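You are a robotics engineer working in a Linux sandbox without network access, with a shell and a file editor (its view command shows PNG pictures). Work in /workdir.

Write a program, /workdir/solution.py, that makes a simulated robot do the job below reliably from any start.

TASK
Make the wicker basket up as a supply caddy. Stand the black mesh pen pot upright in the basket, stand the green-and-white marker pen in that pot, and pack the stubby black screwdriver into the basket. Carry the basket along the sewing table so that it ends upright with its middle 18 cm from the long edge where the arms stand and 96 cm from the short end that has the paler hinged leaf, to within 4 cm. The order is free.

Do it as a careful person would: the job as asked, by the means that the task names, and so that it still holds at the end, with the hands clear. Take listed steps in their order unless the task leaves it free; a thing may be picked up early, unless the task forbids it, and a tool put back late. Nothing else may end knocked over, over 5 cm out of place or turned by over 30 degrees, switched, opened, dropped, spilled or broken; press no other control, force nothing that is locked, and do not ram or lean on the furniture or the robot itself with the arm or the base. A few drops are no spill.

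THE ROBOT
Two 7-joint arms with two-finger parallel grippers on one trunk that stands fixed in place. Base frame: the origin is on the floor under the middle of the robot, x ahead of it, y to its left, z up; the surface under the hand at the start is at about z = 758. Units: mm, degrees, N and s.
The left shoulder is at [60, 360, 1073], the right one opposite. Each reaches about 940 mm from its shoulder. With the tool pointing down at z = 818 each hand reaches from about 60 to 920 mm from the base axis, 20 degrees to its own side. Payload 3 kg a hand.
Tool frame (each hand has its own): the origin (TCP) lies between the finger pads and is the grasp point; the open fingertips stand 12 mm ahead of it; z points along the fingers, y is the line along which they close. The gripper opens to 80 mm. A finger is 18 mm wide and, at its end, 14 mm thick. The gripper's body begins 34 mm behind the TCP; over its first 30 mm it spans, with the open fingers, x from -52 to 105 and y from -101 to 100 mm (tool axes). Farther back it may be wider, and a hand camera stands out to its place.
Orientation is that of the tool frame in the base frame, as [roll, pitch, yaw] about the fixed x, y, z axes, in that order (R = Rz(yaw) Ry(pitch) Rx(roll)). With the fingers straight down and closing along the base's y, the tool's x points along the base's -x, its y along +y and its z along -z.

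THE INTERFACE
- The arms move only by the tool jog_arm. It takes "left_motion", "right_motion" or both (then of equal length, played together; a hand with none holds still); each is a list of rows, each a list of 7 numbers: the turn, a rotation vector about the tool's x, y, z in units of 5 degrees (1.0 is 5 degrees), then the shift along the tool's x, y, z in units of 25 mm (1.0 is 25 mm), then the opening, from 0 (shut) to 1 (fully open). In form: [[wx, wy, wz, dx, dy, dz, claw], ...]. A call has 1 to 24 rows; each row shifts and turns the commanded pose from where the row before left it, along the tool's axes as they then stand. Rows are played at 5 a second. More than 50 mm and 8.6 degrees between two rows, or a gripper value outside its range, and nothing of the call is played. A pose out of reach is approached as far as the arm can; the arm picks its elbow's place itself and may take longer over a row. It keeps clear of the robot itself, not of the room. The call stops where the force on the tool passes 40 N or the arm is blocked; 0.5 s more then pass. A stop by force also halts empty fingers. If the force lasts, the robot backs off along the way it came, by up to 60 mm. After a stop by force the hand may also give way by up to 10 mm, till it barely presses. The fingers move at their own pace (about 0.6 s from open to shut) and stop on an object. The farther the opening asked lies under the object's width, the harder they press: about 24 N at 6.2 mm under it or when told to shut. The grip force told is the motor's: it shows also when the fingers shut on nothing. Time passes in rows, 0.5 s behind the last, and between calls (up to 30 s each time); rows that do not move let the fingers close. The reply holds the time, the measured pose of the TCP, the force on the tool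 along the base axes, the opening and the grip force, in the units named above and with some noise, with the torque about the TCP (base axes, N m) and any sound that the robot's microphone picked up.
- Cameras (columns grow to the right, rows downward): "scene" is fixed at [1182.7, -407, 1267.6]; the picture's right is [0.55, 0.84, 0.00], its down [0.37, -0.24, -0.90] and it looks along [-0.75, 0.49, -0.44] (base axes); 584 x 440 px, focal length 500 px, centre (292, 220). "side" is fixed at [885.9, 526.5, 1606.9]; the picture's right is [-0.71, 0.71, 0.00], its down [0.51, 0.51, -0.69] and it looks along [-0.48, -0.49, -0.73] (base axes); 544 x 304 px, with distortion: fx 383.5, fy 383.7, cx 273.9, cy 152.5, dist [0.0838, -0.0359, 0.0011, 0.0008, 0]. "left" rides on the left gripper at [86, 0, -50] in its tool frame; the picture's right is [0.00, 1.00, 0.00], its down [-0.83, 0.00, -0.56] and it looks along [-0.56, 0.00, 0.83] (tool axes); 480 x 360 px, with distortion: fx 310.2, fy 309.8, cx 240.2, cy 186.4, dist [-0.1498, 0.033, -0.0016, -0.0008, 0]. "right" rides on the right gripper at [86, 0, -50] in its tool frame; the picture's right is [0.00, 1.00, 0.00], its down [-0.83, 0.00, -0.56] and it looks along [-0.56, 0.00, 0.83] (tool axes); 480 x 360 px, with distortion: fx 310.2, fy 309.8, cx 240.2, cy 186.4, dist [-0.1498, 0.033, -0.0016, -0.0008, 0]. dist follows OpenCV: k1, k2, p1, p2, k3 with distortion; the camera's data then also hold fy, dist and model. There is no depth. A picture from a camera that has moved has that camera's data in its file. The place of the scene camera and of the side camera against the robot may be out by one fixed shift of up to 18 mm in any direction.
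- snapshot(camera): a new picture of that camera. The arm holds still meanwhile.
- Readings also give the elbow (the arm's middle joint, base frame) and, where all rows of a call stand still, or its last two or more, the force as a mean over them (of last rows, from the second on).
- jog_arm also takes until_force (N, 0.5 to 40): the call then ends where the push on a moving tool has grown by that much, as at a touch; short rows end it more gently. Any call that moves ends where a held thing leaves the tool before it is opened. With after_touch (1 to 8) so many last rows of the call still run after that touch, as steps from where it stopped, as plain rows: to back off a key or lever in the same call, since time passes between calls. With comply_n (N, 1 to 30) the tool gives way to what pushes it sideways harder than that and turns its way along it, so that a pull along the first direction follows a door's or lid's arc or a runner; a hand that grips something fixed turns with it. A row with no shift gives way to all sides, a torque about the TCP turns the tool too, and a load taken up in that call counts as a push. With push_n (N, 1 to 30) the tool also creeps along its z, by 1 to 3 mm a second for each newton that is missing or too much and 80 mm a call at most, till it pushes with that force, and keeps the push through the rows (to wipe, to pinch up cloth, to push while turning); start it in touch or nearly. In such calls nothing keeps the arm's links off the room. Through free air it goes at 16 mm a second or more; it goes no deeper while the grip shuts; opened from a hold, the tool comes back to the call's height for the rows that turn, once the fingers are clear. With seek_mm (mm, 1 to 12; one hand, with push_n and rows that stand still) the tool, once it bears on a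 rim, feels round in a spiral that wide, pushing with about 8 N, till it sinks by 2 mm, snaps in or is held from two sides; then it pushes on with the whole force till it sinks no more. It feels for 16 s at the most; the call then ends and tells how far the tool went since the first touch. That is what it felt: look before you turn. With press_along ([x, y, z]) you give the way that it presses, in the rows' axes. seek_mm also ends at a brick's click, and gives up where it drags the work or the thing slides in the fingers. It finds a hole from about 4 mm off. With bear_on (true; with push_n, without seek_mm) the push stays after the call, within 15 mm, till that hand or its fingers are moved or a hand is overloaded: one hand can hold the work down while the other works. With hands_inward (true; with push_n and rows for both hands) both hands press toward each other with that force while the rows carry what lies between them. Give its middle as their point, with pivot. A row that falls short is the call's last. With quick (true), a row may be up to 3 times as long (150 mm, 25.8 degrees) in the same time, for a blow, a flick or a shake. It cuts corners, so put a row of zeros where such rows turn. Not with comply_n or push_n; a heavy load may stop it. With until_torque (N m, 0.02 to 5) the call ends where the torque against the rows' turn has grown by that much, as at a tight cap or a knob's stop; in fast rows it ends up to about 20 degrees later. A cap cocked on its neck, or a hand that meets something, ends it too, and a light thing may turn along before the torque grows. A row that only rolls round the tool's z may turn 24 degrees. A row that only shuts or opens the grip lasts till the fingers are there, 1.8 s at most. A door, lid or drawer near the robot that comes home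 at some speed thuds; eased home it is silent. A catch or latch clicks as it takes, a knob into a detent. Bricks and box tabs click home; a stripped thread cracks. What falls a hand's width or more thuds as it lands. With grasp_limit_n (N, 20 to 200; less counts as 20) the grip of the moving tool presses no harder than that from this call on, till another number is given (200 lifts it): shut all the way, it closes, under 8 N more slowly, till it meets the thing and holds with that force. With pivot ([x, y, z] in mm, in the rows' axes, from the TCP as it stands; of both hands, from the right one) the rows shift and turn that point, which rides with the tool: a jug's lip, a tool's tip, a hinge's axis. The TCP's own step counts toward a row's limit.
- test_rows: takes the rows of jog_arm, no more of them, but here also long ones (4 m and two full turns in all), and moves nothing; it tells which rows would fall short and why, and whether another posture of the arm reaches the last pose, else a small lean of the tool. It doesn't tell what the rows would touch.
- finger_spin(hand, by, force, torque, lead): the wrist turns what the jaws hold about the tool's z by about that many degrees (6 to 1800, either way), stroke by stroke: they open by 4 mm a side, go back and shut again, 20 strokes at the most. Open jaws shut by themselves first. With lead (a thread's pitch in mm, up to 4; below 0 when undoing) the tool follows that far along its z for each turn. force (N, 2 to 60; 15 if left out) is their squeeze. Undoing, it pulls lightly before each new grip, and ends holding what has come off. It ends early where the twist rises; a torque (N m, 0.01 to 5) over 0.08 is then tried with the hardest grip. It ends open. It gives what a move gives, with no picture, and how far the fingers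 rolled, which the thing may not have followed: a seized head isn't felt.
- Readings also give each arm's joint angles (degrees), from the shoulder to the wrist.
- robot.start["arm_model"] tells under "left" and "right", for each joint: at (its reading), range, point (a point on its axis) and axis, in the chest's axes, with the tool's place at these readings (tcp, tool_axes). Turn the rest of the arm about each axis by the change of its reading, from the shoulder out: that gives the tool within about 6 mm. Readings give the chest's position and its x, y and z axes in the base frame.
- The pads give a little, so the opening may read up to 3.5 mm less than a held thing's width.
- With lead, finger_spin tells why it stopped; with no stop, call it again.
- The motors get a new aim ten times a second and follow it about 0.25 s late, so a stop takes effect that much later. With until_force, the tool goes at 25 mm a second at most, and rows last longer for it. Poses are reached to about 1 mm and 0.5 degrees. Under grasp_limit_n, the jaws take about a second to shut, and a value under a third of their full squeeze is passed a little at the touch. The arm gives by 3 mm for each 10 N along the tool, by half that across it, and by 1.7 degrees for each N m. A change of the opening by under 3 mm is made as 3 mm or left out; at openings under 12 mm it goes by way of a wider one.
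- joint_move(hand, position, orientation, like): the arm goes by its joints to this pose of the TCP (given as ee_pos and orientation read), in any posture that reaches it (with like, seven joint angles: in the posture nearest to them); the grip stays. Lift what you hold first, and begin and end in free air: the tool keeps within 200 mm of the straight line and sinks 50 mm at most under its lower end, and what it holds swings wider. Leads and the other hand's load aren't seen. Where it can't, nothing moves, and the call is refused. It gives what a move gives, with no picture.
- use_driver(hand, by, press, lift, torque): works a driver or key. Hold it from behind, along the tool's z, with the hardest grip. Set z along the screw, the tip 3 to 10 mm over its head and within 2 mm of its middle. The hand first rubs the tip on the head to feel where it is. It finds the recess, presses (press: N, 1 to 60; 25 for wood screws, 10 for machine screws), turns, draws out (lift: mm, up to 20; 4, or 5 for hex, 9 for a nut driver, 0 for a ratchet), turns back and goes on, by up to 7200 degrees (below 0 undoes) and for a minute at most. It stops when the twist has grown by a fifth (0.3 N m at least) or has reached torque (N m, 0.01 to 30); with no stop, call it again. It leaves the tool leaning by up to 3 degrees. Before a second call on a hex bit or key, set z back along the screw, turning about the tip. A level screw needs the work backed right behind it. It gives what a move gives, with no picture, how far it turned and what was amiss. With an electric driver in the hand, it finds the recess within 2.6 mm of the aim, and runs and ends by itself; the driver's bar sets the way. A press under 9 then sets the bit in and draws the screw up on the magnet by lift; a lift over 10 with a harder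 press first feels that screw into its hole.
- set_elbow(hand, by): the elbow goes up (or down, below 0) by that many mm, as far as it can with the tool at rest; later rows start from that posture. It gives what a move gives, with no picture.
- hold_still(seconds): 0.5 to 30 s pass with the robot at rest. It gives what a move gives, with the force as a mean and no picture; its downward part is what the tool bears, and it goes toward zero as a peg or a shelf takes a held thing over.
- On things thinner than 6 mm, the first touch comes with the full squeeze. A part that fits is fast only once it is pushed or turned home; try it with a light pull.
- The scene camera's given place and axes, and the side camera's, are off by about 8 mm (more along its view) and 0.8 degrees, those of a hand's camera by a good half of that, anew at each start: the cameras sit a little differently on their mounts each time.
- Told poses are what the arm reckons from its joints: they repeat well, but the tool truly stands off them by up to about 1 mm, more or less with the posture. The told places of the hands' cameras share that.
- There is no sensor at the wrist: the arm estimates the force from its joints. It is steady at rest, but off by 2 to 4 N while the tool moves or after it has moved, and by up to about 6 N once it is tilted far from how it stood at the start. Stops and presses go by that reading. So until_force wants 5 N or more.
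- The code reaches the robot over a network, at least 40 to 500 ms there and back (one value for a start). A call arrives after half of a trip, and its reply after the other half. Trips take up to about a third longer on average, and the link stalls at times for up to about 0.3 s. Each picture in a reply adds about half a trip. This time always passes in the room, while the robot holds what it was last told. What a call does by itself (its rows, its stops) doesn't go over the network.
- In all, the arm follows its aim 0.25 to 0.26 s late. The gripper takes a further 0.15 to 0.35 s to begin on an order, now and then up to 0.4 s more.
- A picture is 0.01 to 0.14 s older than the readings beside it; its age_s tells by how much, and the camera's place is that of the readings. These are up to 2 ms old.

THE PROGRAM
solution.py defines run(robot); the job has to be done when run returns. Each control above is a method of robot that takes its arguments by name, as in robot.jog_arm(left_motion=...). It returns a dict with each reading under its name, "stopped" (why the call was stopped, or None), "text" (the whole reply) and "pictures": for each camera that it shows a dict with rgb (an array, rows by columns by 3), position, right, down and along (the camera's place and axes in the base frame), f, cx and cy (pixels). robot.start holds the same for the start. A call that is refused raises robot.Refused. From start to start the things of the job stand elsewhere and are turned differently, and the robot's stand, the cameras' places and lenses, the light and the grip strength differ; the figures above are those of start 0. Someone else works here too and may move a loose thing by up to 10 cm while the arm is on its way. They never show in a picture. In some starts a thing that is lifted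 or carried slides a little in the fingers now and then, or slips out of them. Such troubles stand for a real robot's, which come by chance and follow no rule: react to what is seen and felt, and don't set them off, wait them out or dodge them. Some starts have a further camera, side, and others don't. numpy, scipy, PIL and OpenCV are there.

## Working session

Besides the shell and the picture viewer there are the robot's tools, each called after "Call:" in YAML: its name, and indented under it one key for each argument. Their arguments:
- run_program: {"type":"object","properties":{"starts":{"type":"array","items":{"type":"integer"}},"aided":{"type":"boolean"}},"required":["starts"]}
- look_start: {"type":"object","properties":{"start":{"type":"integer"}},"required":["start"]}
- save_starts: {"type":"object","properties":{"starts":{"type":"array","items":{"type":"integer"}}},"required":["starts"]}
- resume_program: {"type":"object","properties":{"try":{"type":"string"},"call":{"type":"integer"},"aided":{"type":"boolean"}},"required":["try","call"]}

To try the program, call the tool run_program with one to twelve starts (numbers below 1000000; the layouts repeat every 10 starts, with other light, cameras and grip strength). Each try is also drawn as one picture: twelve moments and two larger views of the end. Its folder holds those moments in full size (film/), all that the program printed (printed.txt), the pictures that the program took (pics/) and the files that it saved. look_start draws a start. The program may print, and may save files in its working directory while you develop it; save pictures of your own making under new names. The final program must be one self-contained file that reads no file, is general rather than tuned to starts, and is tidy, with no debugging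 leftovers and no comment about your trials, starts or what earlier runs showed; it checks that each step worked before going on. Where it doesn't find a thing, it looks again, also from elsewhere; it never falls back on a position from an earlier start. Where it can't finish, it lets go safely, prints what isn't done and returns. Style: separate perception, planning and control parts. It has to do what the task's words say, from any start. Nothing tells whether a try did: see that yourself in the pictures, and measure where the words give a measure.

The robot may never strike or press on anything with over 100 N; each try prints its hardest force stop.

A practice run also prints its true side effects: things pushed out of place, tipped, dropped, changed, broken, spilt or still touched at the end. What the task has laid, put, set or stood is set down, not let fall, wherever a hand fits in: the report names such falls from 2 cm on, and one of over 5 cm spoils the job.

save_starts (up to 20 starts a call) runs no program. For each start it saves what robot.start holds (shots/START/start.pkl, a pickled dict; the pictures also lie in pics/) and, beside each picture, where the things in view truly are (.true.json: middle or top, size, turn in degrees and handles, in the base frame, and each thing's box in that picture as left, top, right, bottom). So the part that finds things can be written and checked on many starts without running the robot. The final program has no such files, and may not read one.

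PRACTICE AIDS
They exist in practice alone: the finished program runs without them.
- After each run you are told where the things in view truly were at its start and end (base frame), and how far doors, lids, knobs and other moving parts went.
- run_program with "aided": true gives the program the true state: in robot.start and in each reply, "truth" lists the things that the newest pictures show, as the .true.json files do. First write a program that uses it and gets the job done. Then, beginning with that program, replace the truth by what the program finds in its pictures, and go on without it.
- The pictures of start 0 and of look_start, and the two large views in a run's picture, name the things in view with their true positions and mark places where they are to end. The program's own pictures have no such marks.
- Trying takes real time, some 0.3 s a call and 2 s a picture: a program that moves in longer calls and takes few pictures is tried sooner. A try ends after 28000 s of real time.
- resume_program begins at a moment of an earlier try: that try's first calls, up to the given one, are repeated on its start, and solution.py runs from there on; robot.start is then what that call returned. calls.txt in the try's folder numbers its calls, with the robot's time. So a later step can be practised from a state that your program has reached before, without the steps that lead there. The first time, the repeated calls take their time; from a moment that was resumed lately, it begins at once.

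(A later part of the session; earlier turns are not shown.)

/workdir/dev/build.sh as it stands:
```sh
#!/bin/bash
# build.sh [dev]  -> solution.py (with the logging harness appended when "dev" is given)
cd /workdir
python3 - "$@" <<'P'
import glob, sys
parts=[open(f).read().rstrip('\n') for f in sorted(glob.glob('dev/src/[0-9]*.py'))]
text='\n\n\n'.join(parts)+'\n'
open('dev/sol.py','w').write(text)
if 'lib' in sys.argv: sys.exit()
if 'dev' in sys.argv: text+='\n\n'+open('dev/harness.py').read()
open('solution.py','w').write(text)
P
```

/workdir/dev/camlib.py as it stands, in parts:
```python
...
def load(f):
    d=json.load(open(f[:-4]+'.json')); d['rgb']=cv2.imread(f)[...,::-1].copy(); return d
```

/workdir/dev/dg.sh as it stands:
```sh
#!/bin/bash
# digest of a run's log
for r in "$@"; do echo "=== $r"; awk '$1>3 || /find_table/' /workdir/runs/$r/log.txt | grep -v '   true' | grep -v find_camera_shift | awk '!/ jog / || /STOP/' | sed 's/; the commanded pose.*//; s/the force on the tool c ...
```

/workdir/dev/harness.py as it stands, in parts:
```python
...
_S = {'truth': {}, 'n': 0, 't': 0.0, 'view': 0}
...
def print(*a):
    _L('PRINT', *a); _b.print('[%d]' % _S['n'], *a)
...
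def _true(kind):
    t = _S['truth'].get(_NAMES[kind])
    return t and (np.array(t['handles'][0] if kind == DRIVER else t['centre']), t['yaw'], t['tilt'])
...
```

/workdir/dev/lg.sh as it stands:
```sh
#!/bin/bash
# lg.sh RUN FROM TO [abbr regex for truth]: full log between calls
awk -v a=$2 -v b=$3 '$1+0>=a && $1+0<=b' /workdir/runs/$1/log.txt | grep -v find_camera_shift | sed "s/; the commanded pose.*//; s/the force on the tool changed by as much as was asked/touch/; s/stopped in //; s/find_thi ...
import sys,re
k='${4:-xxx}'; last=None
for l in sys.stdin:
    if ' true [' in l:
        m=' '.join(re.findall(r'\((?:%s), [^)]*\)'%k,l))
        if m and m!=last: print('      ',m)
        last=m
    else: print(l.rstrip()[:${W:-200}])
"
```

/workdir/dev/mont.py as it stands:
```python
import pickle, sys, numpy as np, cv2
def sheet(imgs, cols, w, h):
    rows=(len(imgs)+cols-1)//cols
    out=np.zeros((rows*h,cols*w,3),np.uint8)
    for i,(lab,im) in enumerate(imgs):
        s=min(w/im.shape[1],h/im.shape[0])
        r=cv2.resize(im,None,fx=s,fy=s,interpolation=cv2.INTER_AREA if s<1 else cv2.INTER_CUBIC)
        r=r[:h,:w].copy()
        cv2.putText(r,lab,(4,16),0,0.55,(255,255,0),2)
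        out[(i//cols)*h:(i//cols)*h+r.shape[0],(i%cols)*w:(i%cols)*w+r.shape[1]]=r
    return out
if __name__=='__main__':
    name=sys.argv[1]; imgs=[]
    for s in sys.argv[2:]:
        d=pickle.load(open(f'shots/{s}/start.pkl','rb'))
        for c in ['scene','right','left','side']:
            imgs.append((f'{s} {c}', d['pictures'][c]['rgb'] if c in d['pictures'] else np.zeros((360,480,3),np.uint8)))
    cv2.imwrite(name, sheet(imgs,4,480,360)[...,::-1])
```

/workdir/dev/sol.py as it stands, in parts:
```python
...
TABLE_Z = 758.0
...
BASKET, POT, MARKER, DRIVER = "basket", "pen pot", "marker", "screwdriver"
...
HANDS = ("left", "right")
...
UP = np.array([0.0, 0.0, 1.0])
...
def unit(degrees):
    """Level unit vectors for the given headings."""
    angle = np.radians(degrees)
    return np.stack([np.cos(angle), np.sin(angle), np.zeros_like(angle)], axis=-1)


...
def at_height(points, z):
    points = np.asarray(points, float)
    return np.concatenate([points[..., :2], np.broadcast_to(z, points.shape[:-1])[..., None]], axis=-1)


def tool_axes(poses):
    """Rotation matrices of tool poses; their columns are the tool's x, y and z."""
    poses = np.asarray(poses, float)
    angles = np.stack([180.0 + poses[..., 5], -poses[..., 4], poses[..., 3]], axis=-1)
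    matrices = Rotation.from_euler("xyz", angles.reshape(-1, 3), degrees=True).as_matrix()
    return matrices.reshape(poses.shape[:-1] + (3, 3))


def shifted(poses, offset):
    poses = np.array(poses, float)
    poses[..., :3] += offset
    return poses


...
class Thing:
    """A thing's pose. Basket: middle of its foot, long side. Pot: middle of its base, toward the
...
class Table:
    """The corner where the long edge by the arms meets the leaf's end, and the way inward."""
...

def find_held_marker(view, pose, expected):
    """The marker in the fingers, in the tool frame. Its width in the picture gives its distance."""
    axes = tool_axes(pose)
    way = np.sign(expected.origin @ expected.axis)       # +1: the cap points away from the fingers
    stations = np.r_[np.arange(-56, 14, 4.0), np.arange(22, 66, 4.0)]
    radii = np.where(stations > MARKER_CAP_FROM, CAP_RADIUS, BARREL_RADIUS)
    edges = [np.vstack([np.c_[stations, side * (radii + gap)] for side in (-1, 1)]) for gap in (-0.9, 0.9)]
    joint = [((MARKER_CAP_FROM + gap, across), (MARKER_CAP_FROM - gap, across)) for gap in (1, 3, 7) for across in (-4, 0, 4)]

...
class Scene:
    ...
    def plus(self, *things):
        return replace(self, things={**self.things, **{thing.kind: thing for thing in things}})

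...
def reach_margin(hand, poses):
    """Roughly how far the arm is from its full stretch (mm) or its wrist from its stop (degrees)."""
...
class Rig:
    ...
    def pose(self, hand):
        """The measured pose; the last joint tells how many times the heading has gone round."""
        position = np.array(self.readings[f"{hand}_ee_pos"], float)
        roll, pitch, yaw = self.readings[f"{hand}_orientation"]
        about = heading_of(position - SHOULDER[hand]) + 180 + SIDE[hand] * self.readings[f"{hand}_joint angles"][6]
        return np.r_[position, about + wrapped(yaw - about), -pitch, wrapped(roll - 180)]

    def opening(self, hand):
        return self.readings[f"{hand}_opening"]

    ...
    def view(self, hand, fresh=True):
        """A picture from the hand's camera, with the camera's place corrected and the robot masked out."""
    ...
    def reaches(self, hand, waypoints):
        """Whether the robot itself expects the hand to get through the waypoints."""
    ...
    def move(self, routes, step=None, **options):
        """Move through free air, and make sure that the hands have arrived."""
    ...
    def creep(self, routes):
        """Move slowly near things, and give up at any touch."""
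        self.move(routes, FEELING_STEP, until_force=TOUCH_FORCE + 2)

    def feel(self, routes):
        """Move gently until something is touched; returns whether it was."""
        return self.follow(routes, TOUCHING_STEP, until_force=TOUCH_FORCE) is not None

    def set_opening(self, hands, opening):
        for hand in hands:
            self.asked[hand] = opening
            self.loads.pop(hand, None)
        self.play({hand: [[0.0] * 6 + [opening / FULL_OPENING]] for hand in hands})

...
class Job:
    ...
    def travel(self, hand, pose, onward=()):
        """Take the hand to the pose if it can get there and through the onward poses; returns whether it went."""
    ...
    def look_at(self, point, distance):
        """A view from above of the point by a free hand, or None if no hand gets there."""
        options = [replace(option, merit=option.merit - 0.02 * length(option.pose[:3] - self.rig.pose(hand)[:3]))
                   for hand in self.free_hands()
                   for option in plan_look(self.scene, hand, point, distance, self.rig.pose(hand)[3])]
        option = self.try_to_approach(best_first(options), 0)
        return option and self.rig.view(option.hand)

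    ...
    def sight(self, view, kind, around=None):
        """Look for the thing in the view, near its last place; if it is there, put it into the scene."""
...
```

```bash
cd /workdir; grep -h find_held runs/011_*/log.txt | sed 's/find_held_marker//; s/marker score//; s/  */ /g' | awk '{print}' | cut -c1-150 | head -60; cat dev/t_draw.py; python3 dev/vshow.py 011_start15:21,22,23,24,27,28
```

```text
100 193.2 v26 slope 58 (37) o [38.2 0. 41.8] ([32.9 -0.3 34.8]) 0.95 at [ 363. 561.3 1055.6] hd -180 el -58 ERR [-6. -1.7 -7.4] 1 (tilt 37) 1.2s
105 203.3 v28 slope 30 (58) o [36.9 0. 33.4] ([38.2 0. 41.8]) 0.96 at [629.3 199.2 947. ] hd 30 el -54 ERR [ 2.3 4.2 -1. ] 2 (tilt 61) 1.1s
108 205.5 v30 slope 36 (30) o [38.2 0. 31.2] ([36.9 0. 33.4]) 0.96 at [628. 197.9 974.1] hd 30 el -59 ERR [5. 4.9 1.1] 2 (tilt 61) 1.1s
113 211.8 v32 slope 30 (36) o [36.5 0. 34.6] ([38.2 0. 31.2]) 0.87 at [609.8 188.5 932.3] hd 30 el -69 ERR [ 1.8 3.5 -2.7] 4 (tilt 76) 1.1s
 75 164.3 v21 slope 43 (37) o [37.5 0. 37.9] ([32.8 0. 35.4]) 0.96 at [ 589.8 -493.7 893.2] hd -105 el -5 ERR [ 0.8 -6.7 1.2] 1 (tilt 1) 1.0s
 81 177.3 v23 slope 31 (43) o [38.1 0. 32.4] ([37.5 0. 37.9]) 0.93 at [640.5 68.2 942.4] hd -105 el -70 ERR [ 1.5 -6.8 -0.6] 4 (tilt 76) 1.0s
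 84 180.2 v25 slope 31 (31) o [37.5 0. 34.8] ([38.1 0. 32.4]) 0.92 at [643.3 74.7 965.6] hd -105 el -70 ERR [ 2.3 -4.3 -2.4] 3 (tilt 76) 1.0s
 89 188.1 v27 slope 34 (31) o [38.2 0. 34.5] ([37.5 0. 34.8]) 0.92 at [642.5 71.9 938.3] hd -105 el -85 ERR [ 2.5 -5.1 -2.7] 21 (tilt 88) 1.1s
 75 156.0 v21 slope 32 (37) o [37.4 0. 30.8] ([32.3 -0.4 35.2]) 0.97 at [ 534.6 -375.2 898.5] hd -113 el 6 ERR [-0.4 -3.2 6.5] 1 (tilt 0) 1.4s
 80 167.1 v23 slope 33 (32) o [36.2 0. 32. ] ([37.4 0. 30.8]) 0.96 at [719.8 17. 938.8] hd 166 el -83 ERR [-5.2 0. -3.2] 7 (tilt 87) 1.3s
 72 139.3 v21 slope 29 (37) o [29. 0. 31.3] ([31.9 -0. 34.3]) 0.96 at [ 834.7 -207.4 892.4] hd -160 el -8 ERR [-4.3 -1.4 0.4] 0 (tilt 1) 0.9s
 78 150.6 v23 slope 33 (29) o [29.3 0. 30.2] ([29. 0. 31.3]) 0.80 at [668. 192.2 939.3] hd 80 el 86 ERR [-2. -1.8 4.3] -5 (tilt 85) 1.1s
 98 201.2 v27 slope 30 (37) o [36.7 0. 34.9] ([32.4 -0.1 35.5]) 0.94 at [ 656.1 -390.3 894.5] hd -141 el 7 ERR [-0.9 -4.3 3.5] 2 (tilt 1) 1.0s
104 213.7 v29 slope 46 (30) o [35.2 0. 44.9] ([36.7 0. 34.9]) 0.85 at [667.4 177.3 933.9] hd 74 el -82 ERR [ 4.4 4.3 -8.1] 61 (tilt 89) 1.3s
107 216.6 v31 slope 41 (46) o [34. 0. 47.1] ([35.2 0. 44.9]) 0.86 at [669. 183.1 958.2] hd 78 el -88 ERR [ 4. 7.1 -8.8] 53 (tilt 89) 1.3s
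112 224.5 v33 slope 28 (41) o [36.2 0. 38.5] ([34. 0. 47.1]) 0.88 at [665.7 161.4 944.4] hd -120 el -69 ERR [ 1.7 -2.6 -4.6] 5 (tilt 78) 1.3s
115 227.3 v35 slope 30 (28) o [37.1 0. 35.7] ([36.2 0. 38.5]) 0.87 at [665.1 161.8 969.6] hd -120 el -71 ERR [ 0.1 -4.2 -3.4] 5 (tilt 78) 1.1s
120 234.9 v37 slope 41 (30) o [33.6 0. 47.1] ([37.1 0. 35.7]) 0.84 at [668.6 180.3 934.6] hd 70 el -87 ERR [ 4.6 7.3 -8.4] 49 (tilt 89) 1.1s
123 237.6 v39 slope 42 (41) o [34.4 0. 44.7] ([33.6 0. 47.1]) 0.85 at [668.4 180.2 959.6] hd 74 el -86 ERR [ 4.4 4.2 -8.4] 40 (tilt 89) 1.3s
128 245.5 v41 slope 31 (42) o [37. 0. 35.8] ([34.4 0. 44.7]) 0.88 at [666.1 160.5 944.4] hd -120 el -71 ERR [ 0.1 -4.5 -2.6] 4 (tilt 77) 1.0s
157 298.3 v47 slope 31 (37) o [29.7 0. 31.9] ([31.8 0. 35. ]) 0.97 at [ 620.7 -253.7 893.7] hd -180 el -6 ERR [-2.3 0.3 0.7] 0 (tilt 0) 0.9s
162 309.5 v49 slope 26 (31) o [25.5 0. 34.5] ([29.7 0. 31.9]) 0.87 at [665.3 175. 940. ] hd 75 el 77 ERR [1.3 3. 3. ] 13 (tilt 88) 1.1s
 70 141.3 v21 slope 39 (37) o [34.2 0. 27.6] ([32.3 0.2 35. ]) 0.96 at [ 598.7 -360. 899.3] hd -6 el 2 ERR [ 2.7 -1. 7.3] 1 (tilt 1) 1.1s
 76 154.4 v23 slope 25 (39) o [30.1 0. 30.3] ([34.2 0. 27.6]) 0.95 at [657.2 187.1 939.4] hd 60 el 67 ERR [ 0.2 -0.9 5.4] 5 (tilt 80) 0.8s
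 79 157.0 v25 slope 23 (25) o [28.1 0. 32.1] ([30.1 0. 30.3]) 0.95 at [659.9 190.9 964.6] hd 60 el 66 ERR [0.9 0.9 5.6] 5 (tilt 80) 1.2s
 84 164.8 v27 slope 27 (23) o [31.3 0. 28.8] ([28.1 0. 32.1]) 0.95 at [657.2 186.8 936.6] hd 61 el 82 ERR [-1.8 -4.2 4.6] -12 (tilt 92) 1.1s
109 211.4 v33 slope 36 (37) o [38.5 0. 30.8] ([32.4 0.2 34.8]) 0.97 at [ 626.3 -151.4 898.8] hd 0 el 1 ERR [1.3 0.6 6.8] -1 (tilt 0) 1.1s
114 223.3 v35 slope 40 (36) o [37.9 0. 36.9] ([38.5 0. 30.8]) 0.95 at [658.1 189.8 934.5] hd -122 el -86 ERR [-0.9 -2.2 -4.5] -9 (tilt 83) 1.2s
117 226.2 v37 slope 39 (40) o [37.9 0. 37.4] ([37.9 0. 36.9]) 0.95 at [660.6 192.7 959.6] hd -121 el -86 ERR [-0.4 -1.3 -4.4] -7 (tilt 83) 1.0s
122 233.5 v39 slope 37 (39) o [37. 0. 37.7] ([37.9 0. 37.4]) 0.96 at [655.7 186.8 938.4] hd -120 el -80 ERR [-0.3 -1.2 -4.6] -4 (tilt 80) 1.2s
 72 128.8 v21 slope 32 (37) o [29.5 0. 32.1] ([32. -0.1 35.1]) 0.95 at [ 622.5 -348.5 892.4] hd 147 el -5 ERR [-2.5 2.5 1.4] 0 (tilt 0) 1.1s
 78 139.5 v23 slope 32 (32) o [29.6 0. 31.6] ([29.5 0. 32.1]) 0.94 at [594.3 204.8 938.7] hd 102 el 83 ERR [ 1.3 -1.2 3.7] 21 (tilt 87) 1.0s
109 188.7 v33 slope 46 (37) o [33.5 0. 28.8] ([32.1 -1. 34.8]) 0.96 at [ 588.3 -368.6 897.1] hd 94 el 9 ERR [-0.7 4.4 5.1] -0 (tilt 1) 1.1s
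114 198.0 v35 slope 34 (46) o [28. 0. 36.3] ([33.5 0. 28.8]) 0.93 at [646.4 81.6 936.6] hd 120 el 71 ERR [-2.6 3.6 3.6] -2 (tilt 73) 1.1s
117 205.3 v30 slope 26 (37) o [28.7 0. 32.2] ([31.9 0.3 35.8]) 0.99 at [ 536.2 -288.8 892.7] hd -119 el -10 ERR [-2.8 -2.8 0.7] 1 (tilt 107) 1.0s
123 217.8 v32 slope 31 (26) o [33.5 0. 33.9] ([28.7 0. 32.2]) 0.89 at [615.3 86.4 933.7] hd 75 el 87 ERR [-0.7 -2.6 3.7] -4 (tilt 88) 1.1s
import sys, json, pickle, time
sys.path.insert(0,'/workdir/dev')
from sol import *
from mont import sheet
COL={BASKET:(0,255,255),POT:(255,0,255),MARKER:(0,255,0),DRIVER:(255,0,0)}
def draw(im,v,t,label=None):
    if t.kind==BASKET:
        a=np.cross(UP,t.axis); P=np.array([t.origin+t.axis*159*i+a*109*j+UP*94 for i,j in((1,1),(1,-1),(-1,-1),(-1,1),(1,1))]); lines=[np.concatenate([np.linspace(P[i],P[i+1],8) for i in range(4)])]
    elif t.kind==POT:
        f=normalised(np.cross(t.axis,[0.3,1,0.1])); r=unit(np.arange(0,361,15.))[:,:2]@np.stack([f,np.cross(t.axis,f)])*40
        lines=[t.origin+r+t.axis*k for k in (7,97)]
    else:
        lines=[np.array([t.origin+t.axis*k for k in ((-67,18,67) if t.kind==MARKER else (-22,36,73))])]
    for L in lines:
        c,r=v.project(L); p=np.c_[c,r]
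        if np.abs(p).max()<3000:
            cv2.polylines(im,[(p*16).astype(np.int32)],False,COL[t.kind],1,cv2.LINE_AA,4)
    if np.abs(p).max()<3000: cv2.putText(im,label or '%.2f'%t.score,(int(p[0,0])+5,int(p[0,1])-5),0,0.45,COL[t.kind],1,cv2.LINE_AA)
if __name__=='__main__':
  out=[]
  for s in sys.argv[1:]:
    d=pickle.load(open(f'shots/{s}/start.pkl','rb'))
    for cam in HANDS:
        pic=d['pictures'][cam]; tint=wood_tint(pic['rgb']); sph=[]
        for h in HANDS:
            o=d[h+'_orientation']; pose=np.r_[d[h+'_ee_pos'],o[2],-o[1],wrapped(o[0]-180)]
            hs=hand_spheres(80)
            if h==cam: hs=hs[hs[:,2]>-30]
            sph.append(np.c_[placed_spheres(hs,pose),hs[:,3]+2])
        v=View(pic,tint,np.vstack(sph)); im=pic['rgb'].copy()
        im[np.isnan(v.maps['wood'])]//=2
        b=find_basket([v],grid(np.arange(500,900,20),np.arange(-500,600,20)),np.arange(0,180,10.)); draw(im,v,b)
        for kind in (POT,MARKER,DRIVER):
            draw(im,v,find_resting(v,kind,grid(np.arange(440,950,7),np.arange(-750,800,7)),b))
        out.append((f'{s} {cam}',im[...,::-1]))
        out.append(('black',np.repeat((np.nan_to_num(v.maps['black'],nan=0.3)*255).astype(np.uint8)[...,None],3,2)))
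  cv2.imwrite('dev/m.png',sheet(out,4,480,360))
```

View /workdir/dev/m.png

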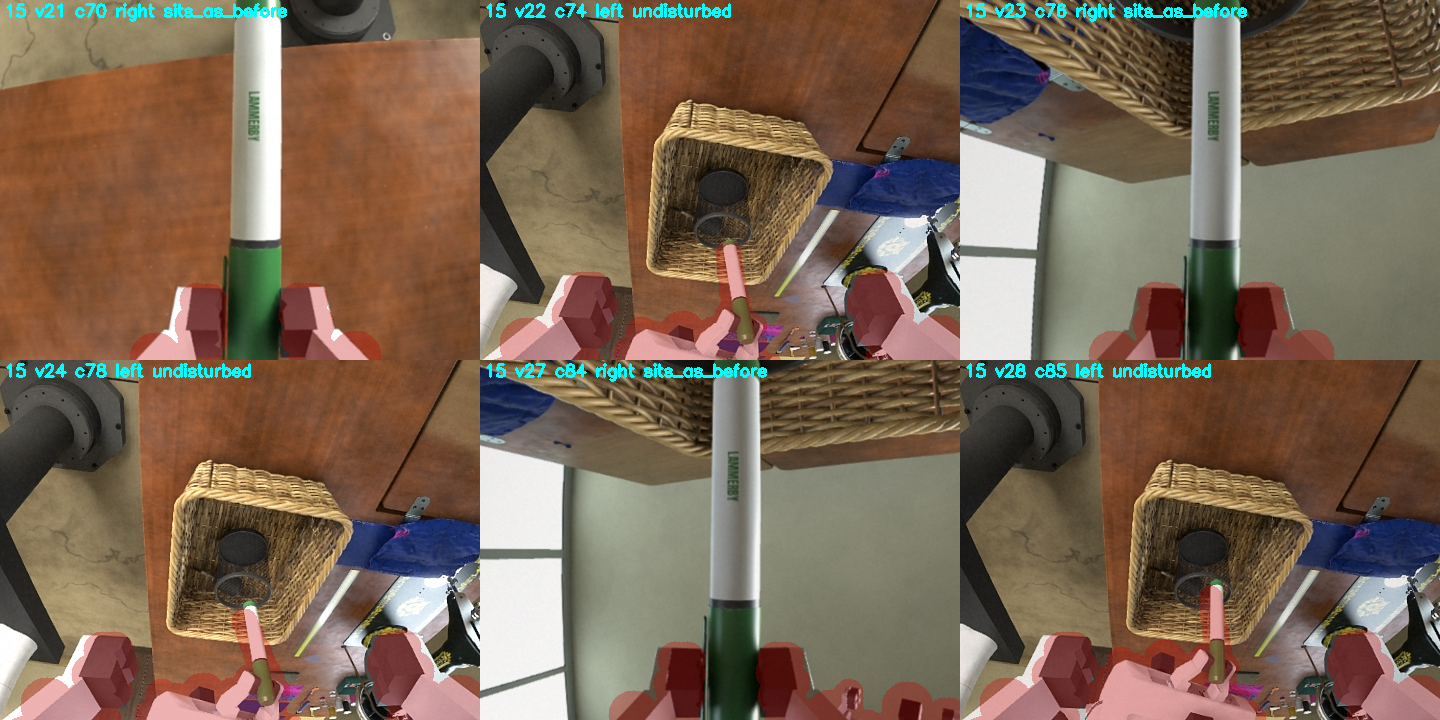

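```bash
cd /workdir; W=150 dev/dg.sh 011_start18 | awk '$1>=34 && $1<=79' | grep -v ">>"; dev/lg.sh 011_start19 66 100 'mar' | grep -v ">> \|jog left\|basket score\|pot score" | cut -c1-170; python3 dev/t_views.py p black 011_start18:12,13,15,16
```

```text
 39 79.2 v12 pen pot score 0.57 at [701.1 334.3 807. ] hd 0 el 90 ERR [0.1 1.3 0. ] 0 (tilt 0) 0.2s
 41 82.7 v13 pen pot score 0.31 at [773.3 239.8 798. ] hd -65 el 0 ERR [ 72.3 -93.2 -9. ] 0 (tilt 0) 2.3s
 41 82.7 PRINT Setback: the pen pot is not where it was.
 44 88.8 v14 pen pot score 0.60 at [702.6 334.3 807. ] hd 0 el 90 ERR [1.6 1.3 0. ] 0 (tilt 0) 0.1s
 48 93.7 v15 pen pot score 0.58 at [702.1 333.8 807. ] hd 0 el 90 ERR [1.1 0.8 0. ] 0 (tilt 0) 0.2s
 50 97.2 v16 pen pot score 0.31 at [715. 317.9 798. ] hd -44 el 0 ERR [ 14. -15.1 -9. ] 0 (tilt 0) 2.5s
 50 97.2 PRINT Setback: the pen pot is not where it was.
 53 103.6 v17 pen pot score 0.62 at [703.6 334.8 807. ] hd 0 el 90 ERR [2.6 1.8 0. ] 0 (tilt 0) 0.1s
 57 108.2 v18 pen pot score 0.58 at [702.1 333.3 807. ] hd 0 el 90 ERR [1.1 0.3 0. ] 0 (tilt 0) 0.2s
 59 111.6 v19 pen pot score 0.29 at [713.7 318.2 798. ] hd -43 el 0 ERR [ 12.7 -14.8 -9. ] 0 (tilt 0) 2.3s
 59 111.6 PRINT Setback: the pen pot is not where it was.
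 62 117.5 v20 pen pot score 0.61 at [703.6 334.3 807. ] hd 0 el 90 ERR [2.6 1.3 0. ] 0 (tilt 0) 0.1s
 66 122.0 v21 pen pot score 0.59 at [703.1 332.3 807. ] hd 0 el 90 ERR [ 2.1 -0.7 0. ] 0 (tilt 0) 0.1s
 68 125.5 v22 pen pot score 0.29 at [710.6 321.3 798. ] hd -40 el 0 ERR [ 9.6 -11.7 -9. ] 0 (tilt 0) 2.4s
 68 125.5 PRINT Setback: the pen pot is not where it was.
 71 131.4 v23 pen pot score 0.61 at [703.6 334.8 807. ] hd 0 el 90 ERR [2.6 1.8 0. ] 0 (tilt 0) 0.1s
 75 136.0 v24 pen pot score 0.58 at [702.1 333.8 807. ] hd 0 el 90 ERR [1.1 0.8 0. ] 0 (tilt 0) 0.2s
 77 139.4 v25 pen pot score 0.46 at [699.6 332.8 807. ] hd 0 el 90 ERR [-1.4 -0.2 0. ] 0 (tilt 0) 0.2s
 66 132.9 jog right 6 [556.4, -343.6, 899.7] [-179.7, -37.0, 70.6] F [1.7, 2.0, 0.0] o 80.1 q7 52.3
       (mar, [ 572. -299. 767.], -108.0, 0)
 67 134.1 jog right 1 [556.3, -343.6, 899.7] [-179.7, -37.0, 70.1] F [1.8, 1.9, -0.1] o 48.0 q7 52.4
 68 134.1 v18 marker score 1.00 at [ 576.7 -299. 767. ] hd -107 el 0 ERR [4.7 0. 0. ] 1 (tilt 0) 0.1s
 69 138.3 jog right 17 uf [563.0, -344.0, 825.3] [179.6, -37.1, 72.9] F [1.9, 3.1, -1.1] o 48.0 q7 40.2
       (mar, [ 516. -317. 768.], -121.0, 72)
 70 138.3 v19 marker score 0.45 at [ 536.2 -284. 767. ] hd 57 el 0 ERR [20.2 33. -1. ] -2 (tilt 72) 0.1s
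 70 138.3 PRINT Setback: the marker is not where it was.
 71 140.2 jog right 6 [562.8, -343.6, 893.4] [179.6, -37.0, 73.0] F [1.2, 1.5, -1.2] o 48.0 q7 50.3
 73 143.2 jog right 9 [599.6, -337.9, 975.3] [180.0, -26.0, 119.9] F [0.4, -0.5, -2.3] o 80.1 q7 42.2
 74 143.2 v20 marker score 1.00 at [ 516.2 -316.7 767. ] hd -120 el 0 ERR [ 0.2 0.3 -1. ] 1 (tilt 72) 0.1s
 76 148.1 jog right 20 [539.8, -275.9, 901.3] [179.9, -32.0, -119.7] F [0.8, -3.3, -0.1] o 80.1 q7 -29.8
 77 149.3 jog right 1 [539.2, -276.0, 900.9] [179.9, -32.0, -119.7] F [0.0, -3.0, -0.4] o 48.0 q7 -29.8
 78 149.3 v21 marker score 1.00 at [ 516.7 -318.5 767. ] hd -120 el 0 ERR [ 0.7 -1.5 -1. ] 1 (tilt 72) 0.1s
 79 153.3 jog right 16 uf [541.0, -278.6, 826.0] [179.9, -32.0, -120.2] F [-1.4, -2.1, -0.8] o 48.0 q7 -26.6
 80 153.3 v22 marker score 1.00 at [ 517.2 -317.2 767. ] hd -120 el 0 ERR [ 1.2 -0.2 -1. ] 1 (tilt 72) 0.1s
 81 156.3 jog right 11 uf [540.3, -276.2, 776.5] [179.8, -32.0, -119.7] F [-2.0, -1.5, 0.1] o 48.0 q7 -24.7
 82 158.0 jog right 1 [540.2, -276.3, 776.3] [179.8, -32.0, -119.7] F [-1.8, -1.7, 0.1] o 15.9 q7 -24.7
 83 159.6 jog right 5 uf [540.5, -276.3, 800.3] [-179.8, -32.1, -120.2] F [-1.7, -2.2, 0.5] o 15.9 q7 -25.1
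       (mar, [ 516. -317. 792.], -122.0, 71)
 84 160.7 jog right 5 [540.2, -276.0, 861.8] [-179.7, -31.9, -120.1] F [-1.1, -1.8, -0.5] o 0.0 q7 -27.7 STOP row 4 (right hand): the held thing left the tool
       (mar, [ 524. -303. 768.], -119.0, 72)
 84 160.7 PRINT Setback: the marker has left the right hand.
 85 162.1 jog right 1 [540.4, -276.1, 862.1] [-179.7, -31.9, -120.1] F [-1.3, -1.9, -0.2] o 43.8 q7 -27.6
 86 163.3 jog right 3 [539.8, -275.8, 892.8] [-179.7, -31.8, -120.1] F [-1.0, -2.9, -0.5] o 43.8 q7 -28.9
 88 165.5 jog right 5 [539.6, -278.6, 975.0] [-179.9, -26.1, -119.8] F [0.2, -2.1, -1.2] o 79.8 q7 -34.6
 89 165.5 v23 marker score 1.00 at [ 525.5 -304.5 767. ] hd -118 el 0 ERR [ 1.5 -1.5 -1. ] 1 (tilt 72) 0.1s
 91 167.4 jog right 5 [547.9, -261.8, 899.4] [179.9, -25.1, -118.4] F [-1.0, -1.7, -0.2] o 79.8 q7 -32.1
 92 168.6 jog right 1 [547.9, -262.2, 900.1] [179.9, -25.1, -118.5] F [-1.2, -1.3, -0.2] o 47.7 q7 -32.1
 93 168.6 v24 marker score 1.00 at [ 526.2 -303.8 767. ] hd -119 el 0 ERR [ 2.2 -0.8 -1. ] 0 (tilt 72) 0.1s
 94 172.5 jog right 16 uf [548.6, -262.3, 825.7] [179.9, -25.1, -118.5] F [-2.4, -2.6, 1.3] o 47.7 q7 -29.1
 95 172.5 v25 marker score 1.00 at [ 522.8 -300.6 767. ] hd -119 el 0 ERR [-1.2 2.4 -1. ] 0 (tilt 72) 0.1s
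 96 175.5 jog right 11 uf [545.8, -259.7, 776.0] [-179.8, -24.7, -118.9] F [-0.6, -3.3, 1.1] o 47.7 q7 -26.3
 97 177.4 jog right 1 [545.6, -259.8, 775.9] [-179.8, -24.8, -118.9] F [-0.8, -3.3, 1.1] o 15.9 q7 -26.3
       (mar, [ 523. -302. 768.], -119.0, 71)
 98 179.0 jog right 5 uf [545.3, -259.4, 800.1] [179.8, -25.1, -118.8] F [-2.3, -3.1, -1.0] o 15.9 q7 -27.5
       (mar, [ 522. -302. 793.], -119.0, 71)
 99 180.4 jog right 5 [545.4, -259.2, 881.5] [180.0, -24.9, -118.7] F [-1.2, -2.6, 0.0] o 0.0 q7 -30.8 STOP row 5 (right hand): the held thing left the tool
       (mar, [ 539. -286. 768.], -119.0, 108)
 99 180.4 PRINT Setback: the marker has left the right hand.
100 181.6 jog right 1 [545.4, -259.2, 881.7] [180.0, -24.9, -118.8] F [-1.3, -2.6, 0.3] o 43.8 q7 -30.7
_start18 12 pick_up 0.57 [0.5 1.  0. ] along 0.0 hd 0
_start18 13 pick_up 0.30 [-19.   19.5  40. ] along 40.0 hd -44
_start18 15 pick_up 0.58 [1. 1. 0.] along 0.0 hd 0
_start18 16 pick_up 0.31 [-20.  20.  40.] along 40.0 hd -45
```

View /workdir/dev/m.png

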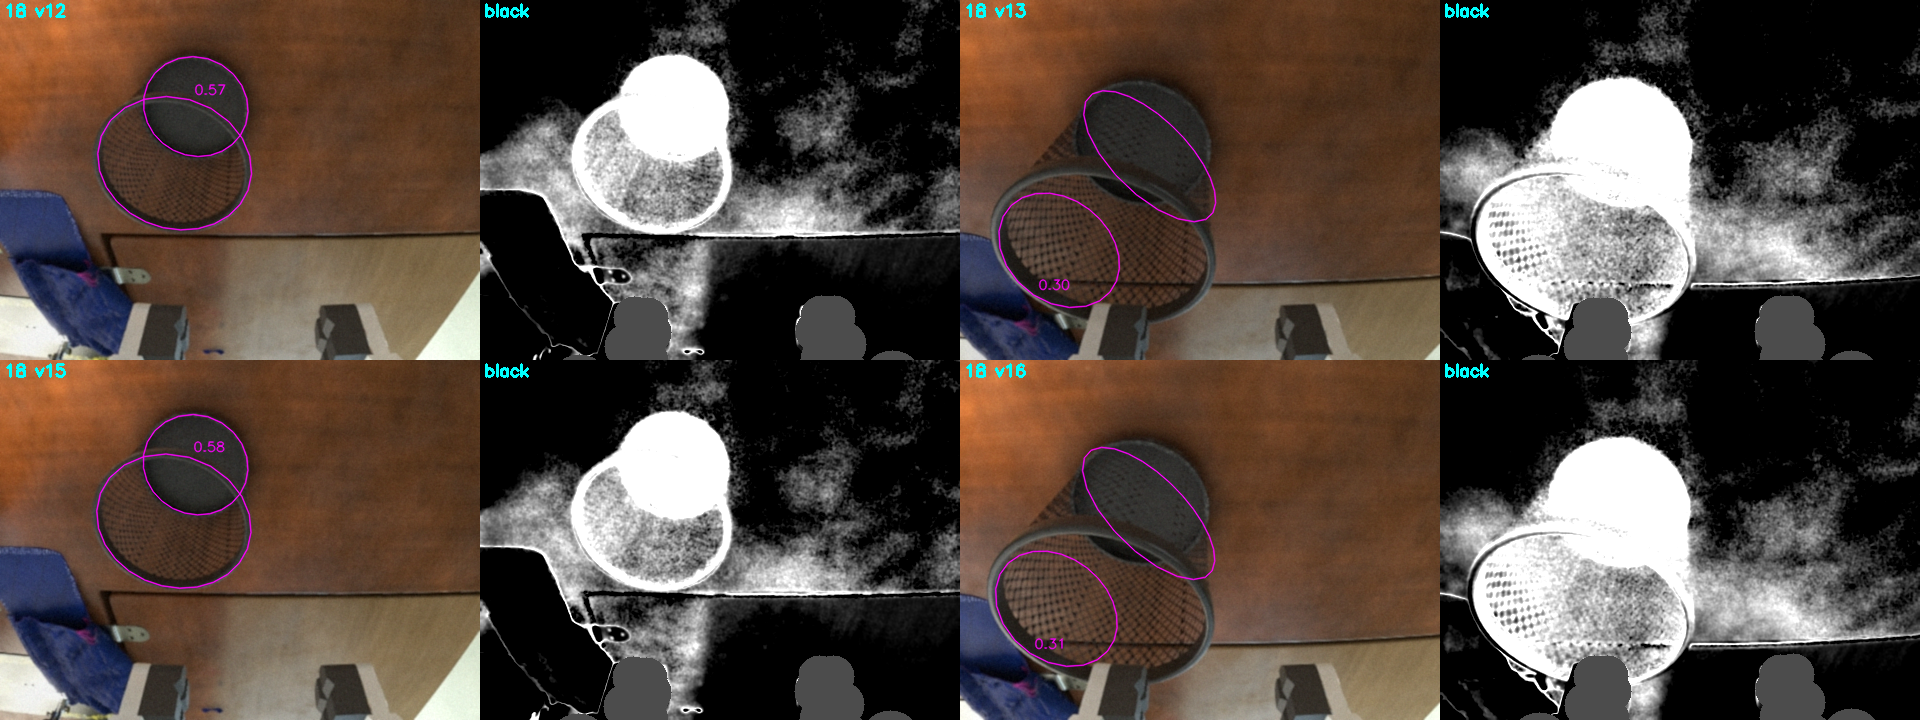

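```bash
cd /workdir; python3 -c "
import json
for x in json.load(open('shots/6/pics/000_scene.true.json'))['things']:
    if x['name'] in ('pen pot','marker pen','stubby screwdriver'): print(x)
"; sed -n 70,76p runs/011_start16/calls.txt | cut -c1-150
cat > solution.py <<'E'
def run(robot):
    def show(r):
        t=r.get('truth') or []; t=t['things'] if isinstance(t,dict) else t
        print(r['time'], r['left_opening'], r['left_grasp_force'], r['left_contact_force'], [(x['centre'],x['tilt']) for x in t if x['name']=='pen pot'], list(r.get('pictures',{})), r.get('heard'))
    show(robot.start)
    for i in range(4):
        show(robot.jog_arm(left_motion=[[0]*7]))
E
```

```text
{'name': 'pen pot', 'centre': [540.0, 419.0, 807.0], 'size': [80.0, 80.0, 98.0], 'yaw': -180.0, 'tilt': 0, 'foot_top_z': [758.0, 856.0], 'box': [78, 324, 155, 428]}
{'name': 'marker pen', 'centre': [509.0, -167.0, 767.0], 'size': [135.0, 20.0, 18.0], 'yaw': 36.0, 'tilt': 0, 'foot_top_z': [758.0, 776.0], 'box': [368, 238, 442, 253]}
{'name': 'stubby screwdriver', 'centre': [627.0, -431.0, 774.0], 'size': [95.0, 36.0, 33.0], 'yaw': 105.0, 'tilt': 0, 'foot_top_z': [758.0, 791.0], 'handles': [[634.0, -456.0, 774.0]], 'box': [420, 169, 441, 194]}
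70 154.7 s jog_arm
71 156.8 s jog_arm
72 158.4 s jog_arm
73 159.9 s jog_arm
74 160.4 s test_rows
75 163.1 s jog_arm
76 163.5 s snapshot
```

Call:
resume_program:
  try: "011_start16"
  call: 72
  aided: true

```text
start 16: the program ran to its end; ended at 163 s after 4 calls; force stops 0; side effects: pen pot is still touched; picture: runs/012_start16/film.png
truly, at the start (base frame, mm): pen pot middle [540.0, 419.0, 807.0], turned -180.0 degrees; basket top [610.0, 100.0, 766.0], turned -90.0 degrees; marker pen middle [509.0, -167.0, 767.0], turned 36.0 degrees; stubby screwdriver middle [627.0, -431.0, 774.0], turned 105.0 degrees; finished-work basket middle [610.0, 100.0, 808.0], turned -90.0 degrees; table front top [610.0, -60.0, 758.0], turned -90.0 degrees
truly, at the end (base frame, mm): pen pot middle [537.0, 421.0, 912.0], turned 177.0 degrees; basket top [610.0, 100.0, 766.0], turned -90.0 degrees; marker pen middle [509.0, -167.0, 767.0], turned 36.0 degrees; stubby screwdriver middle [629.0, 78.0, 780.0], turned 7.0 degrees; finished-work basket middle [610.0, 100.0, 808.0], turned -90.0 degrees; table front top [610.0, -60.0, 758.0], turned -90.0 degrees; left table drawer middle [561.0, 600.0, 666.0], slid to 0.0 (shut 0.0, open 240.0); mobile phone middle [785.0, -315.0, 762.0], turned -86.0 degrees
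truly, parts that move: foot pressure screw turns from -180 (shut) to 180 (open) degrees: 0 at the start, 0 to 0 on the way, 0 at the end; winder spindle turns from 0 (shut) to 360 (open) degrees: 0 at the start, 0 to 0 on the way, 0 at the end; needle bar slides from -3 (shut) to 29 (open) mm: 7.7 at the start, 7.7 to 7.7 on the way, 7.7 at the end; stitch length lever turns from 30 (shut) to -28 (open) degrees: 22 at the start, 22 to 22 on the way, 22 at the end; middle table drawer slides from 0 (shut) to 240 (open) mm: 0 at the start, 0 to 0 on the way, 0 at the end; right table drawer slides from 0 (shut) to 240 (open) mm: 0 at the start, 0 to 0 on the way, 0 at the end; hand wheel turns from 0 (shut) to 360 (open) degrees: -0 at the start, -0 to -0 on the way, -0 at the end; bobbin winder lever turns from 0 (shut) to 50 (open) degrees: 0 at the start, 0 to 0 on the way, 0 at the end
158.4 11.3 1.1 [-1.0, 1.8, -2.1] [([537.0, 433.0, 905.0], 18)] [] None
159.5 5.1 20.9 [-1.0, 1.7, -1.5] [([537.0, 421.0, 912.0], 1)] [] None
160.6 5.1 21.0 [-1.0, 1.7, -1.4] [([537.0, 421.0, 912.0], 1)] [] None
161.7 5.1 21.0 [-0.9, 1.7, -1.5] [([537.0, 421.0, 912.0], 1)] [] None
162.7 5.1 21.0 [-1.0, 1.7, -1.4] [([537.0, 421.0, 912.0], 1)] [] None
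```

```bash
cd /workdir; cat > dev/exp.sh <<'E'
#!/bin/bash
# exp.sh FILE: solution.py = library + experiment (defines run) + harness
cd /workdir; dev/build.sh lib; (cat dev/sol.py; cat dev/exp_base.py; cat $1; cat dev/harness.py) > solution.py
E
chmod +x dev/exp.sh; cat > dev/exp_base.py <<'E'

def resumed_job(robot):
    start = dict(robot.start); pics = {}
    for h in HANDS:
        r = robot.snapshot(camera=h); pics.update(r["pictures"]); start.update(r)
    start["pictures"] = pics; robot.start = start
    return Job(robot)
def true_scene(tf):
    T = _S['truth']; b = T['finished-work basket']
    return Scene(Table(np.array([tf[0] - 180, tf[1] + 860, TABLE_Z]), unit(0.)), {BASKET: Thing(BASKET, at_height(b['centre'], TABLE_Z), unit(b['yaw']))})
E
cat > dev/e1.py <<'E'
def run(robot):
    job = resumed_job(robot); rig = job.rig
    job.scene = Scene(Table(np.array([430., 800, TABLE_Z]), unit(0.)), {BASKET: Thing(BASKET, np.array([610., 100, 758]), unit(90.))})
    rig.asked['left'] = 80
    c = np.array([586., 542, 798]); axis = unit(68.)
    job.scene = job.scene.plus(Thing(POT, c - 49 * axis, axis))
    for d, dist in (((0, 0, -40), 330), ((60, -60, -40), 400), ((-80, 0, -40), 260)):
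        v = job.look_at(c + d, dist); job.sight(v, POT)
    h = 'left'
    g = np.r_[c + axis * 22 + UP * 14, 68, 0, 0]
    job.travel(h, shifted(g, UP * 110)); job.sight(rig.view(h), POT)
    rig.creep({h: [shifted(g, UP * 55)]}); job.sight(rig.view(h), POT)
    print(rig.feel({h: [g]}), rig.pose(h))
    rig.view(h)
    rig.set_opening([h], 0); print('width', rig.opening(h), rig.readings['left_grasp_force'])
    rig.creep({h: [shifted(g, UP * 25)]}); print('width', rig.opening(h), _true(POT))
    for hd in (0, 30, 60, 90, 120, 180, 240, 270):
        for p in (70, 80, 90):
            print(hd, p, rig.reaches(h, [shifted(g, UP * 80), np.r_[560, 520, 900, hd, p, 0], np.r_[560, 520, 835, hd, p, 0]]), reach_margin(h, np.r_[560, 520, 835, hd, p, 0.]).round())
    rig.move({h: [shifted(g, UP * 60), np.r_[586, 540, 875, 68, 80, 0]]}, 20); print('width', rig.opening(h), _true(POT))
    print(rig.feel({h: [np.r_[586, 540, 820, 68, 80, 0]]}), rig.pose(h), rig.readings['left_joint angles'], _true(POT))
    rig.set_opening([h], 80); print(_true(POT))
    p = rig.pose(h); rig.creep({h: [shifted(p, -tool_axes(p)[:, 2] * 30)]}); print(_true(POT))
    rig.move({h: [shifted(rig.pose(h), UP * 120)]}); print(_true(POT))
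E
dev/exp.sh dev/e1.py
```

```text
(no output)
```

Call:
resume_program:
  try: "011_start16"
  call: 73
  aided: true

```text
start 16: the program ran to its end; ended at 221 s after 49 calls; force stops 0; side effects: none; picture: runs/013_start16/film.png
truly, at the start (base frame, mm): pen pot middle [540.0, 419.0, 807.0], turned -180.0 degrees; basket top [610.0, 100.0, 766.0], turned -90.0 degrees; marker pen middle [509.0, -167.0, 767.0], turned 36.0 degrees; stubby screwdriver middle [627.0, -431.0, 774.0], turned 105.0 degrees; finished-work basket middle [610.0, 100.0, 808.0], turned -90.0 degrees; table front top [610.0, -60.0, 758.0], turned -90.0 degrees
truly, at the end (base frame, mm): pen pot middle [588.0, 548.0, 807.0], turned 174.0 degrees; basket top [610.0, 100.0, 766.0], turned -90.0 degrees; marker pen middle [509.0, -167.0, 767.0], turned 36.0 degrees; stubby screwdriver middle [629.0, 78.0, 780.0], turned 7.0 degrees; finished-work basket middle [610.0, 100.0, 808.0], turned -90.0 degrees; table front top [610.0, -60.0, 758.0], turned -90.0 degrees; mobile phone middle [785.0, -315.0, 762.0], turned -86.0 degrees
truly, parts that move: table leaf turns from 0 (shut) to 119 (open) degrees: -0 at the start, -0 to -0 on the way, -0 at the end; foot pressure screw turns from -180 (shut) to 180 (open) degrees: 0 at the start, 0 to 0 on the way, 0 at the end
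[17] False [594.  561.8 812.2  67.9  -0.   -0.4]
[19] width 77.2 20.9
[20] width 77.2 (array([586., 542., 822.]), 157.0, 91)
[21] 0 70 False -8.0
[22] 0 80 False -8.0
[23] 0 90 False -9.0
[24] 30 70 True 39.0
[25] 30 80 True 40.0
[26] 30 90 True 40.0
[27] 60 70 True 81.0
[28] 60 80 True 82.0
[29] 60 90 True 83.0
[30] 90 70 True 114.0
[31] 90 80 True 115.0
[32] 90 90 True 115.0
[33] 120 70 True 141.0
[34] 120 80 True 142.0
[35] 120 90 True 131.0
[36] 180 70 True 20.0
[37] 180 80 True -7.0
[38] 180 90 False -29.0
[39] 240 70 True 63.0
[40] 240 80 True 40.0
[41] 240 90 True 20.0
[42] 270 70 True 55.0
[43] 270 80 True 56.0
[44] 270 90 True 56.0
[45] width 77.2 (array([591., 551., 850.]), 173.0, 11)
[46] True [586.3 540.  837.9  67.9  79.8   0.2] [33.8, 39.1, -36.0, 129.3, -99.1, 54.7, -12.7] (array([590., 551., 813.]), 174.0, 9)
[47] (array([588., 548., 807.]), 174.0, 0)
[48] (array([588., 548., 807.]), 174.0, 0)
[49] (array([588., 548., 807.]), 174.0, 0)
```

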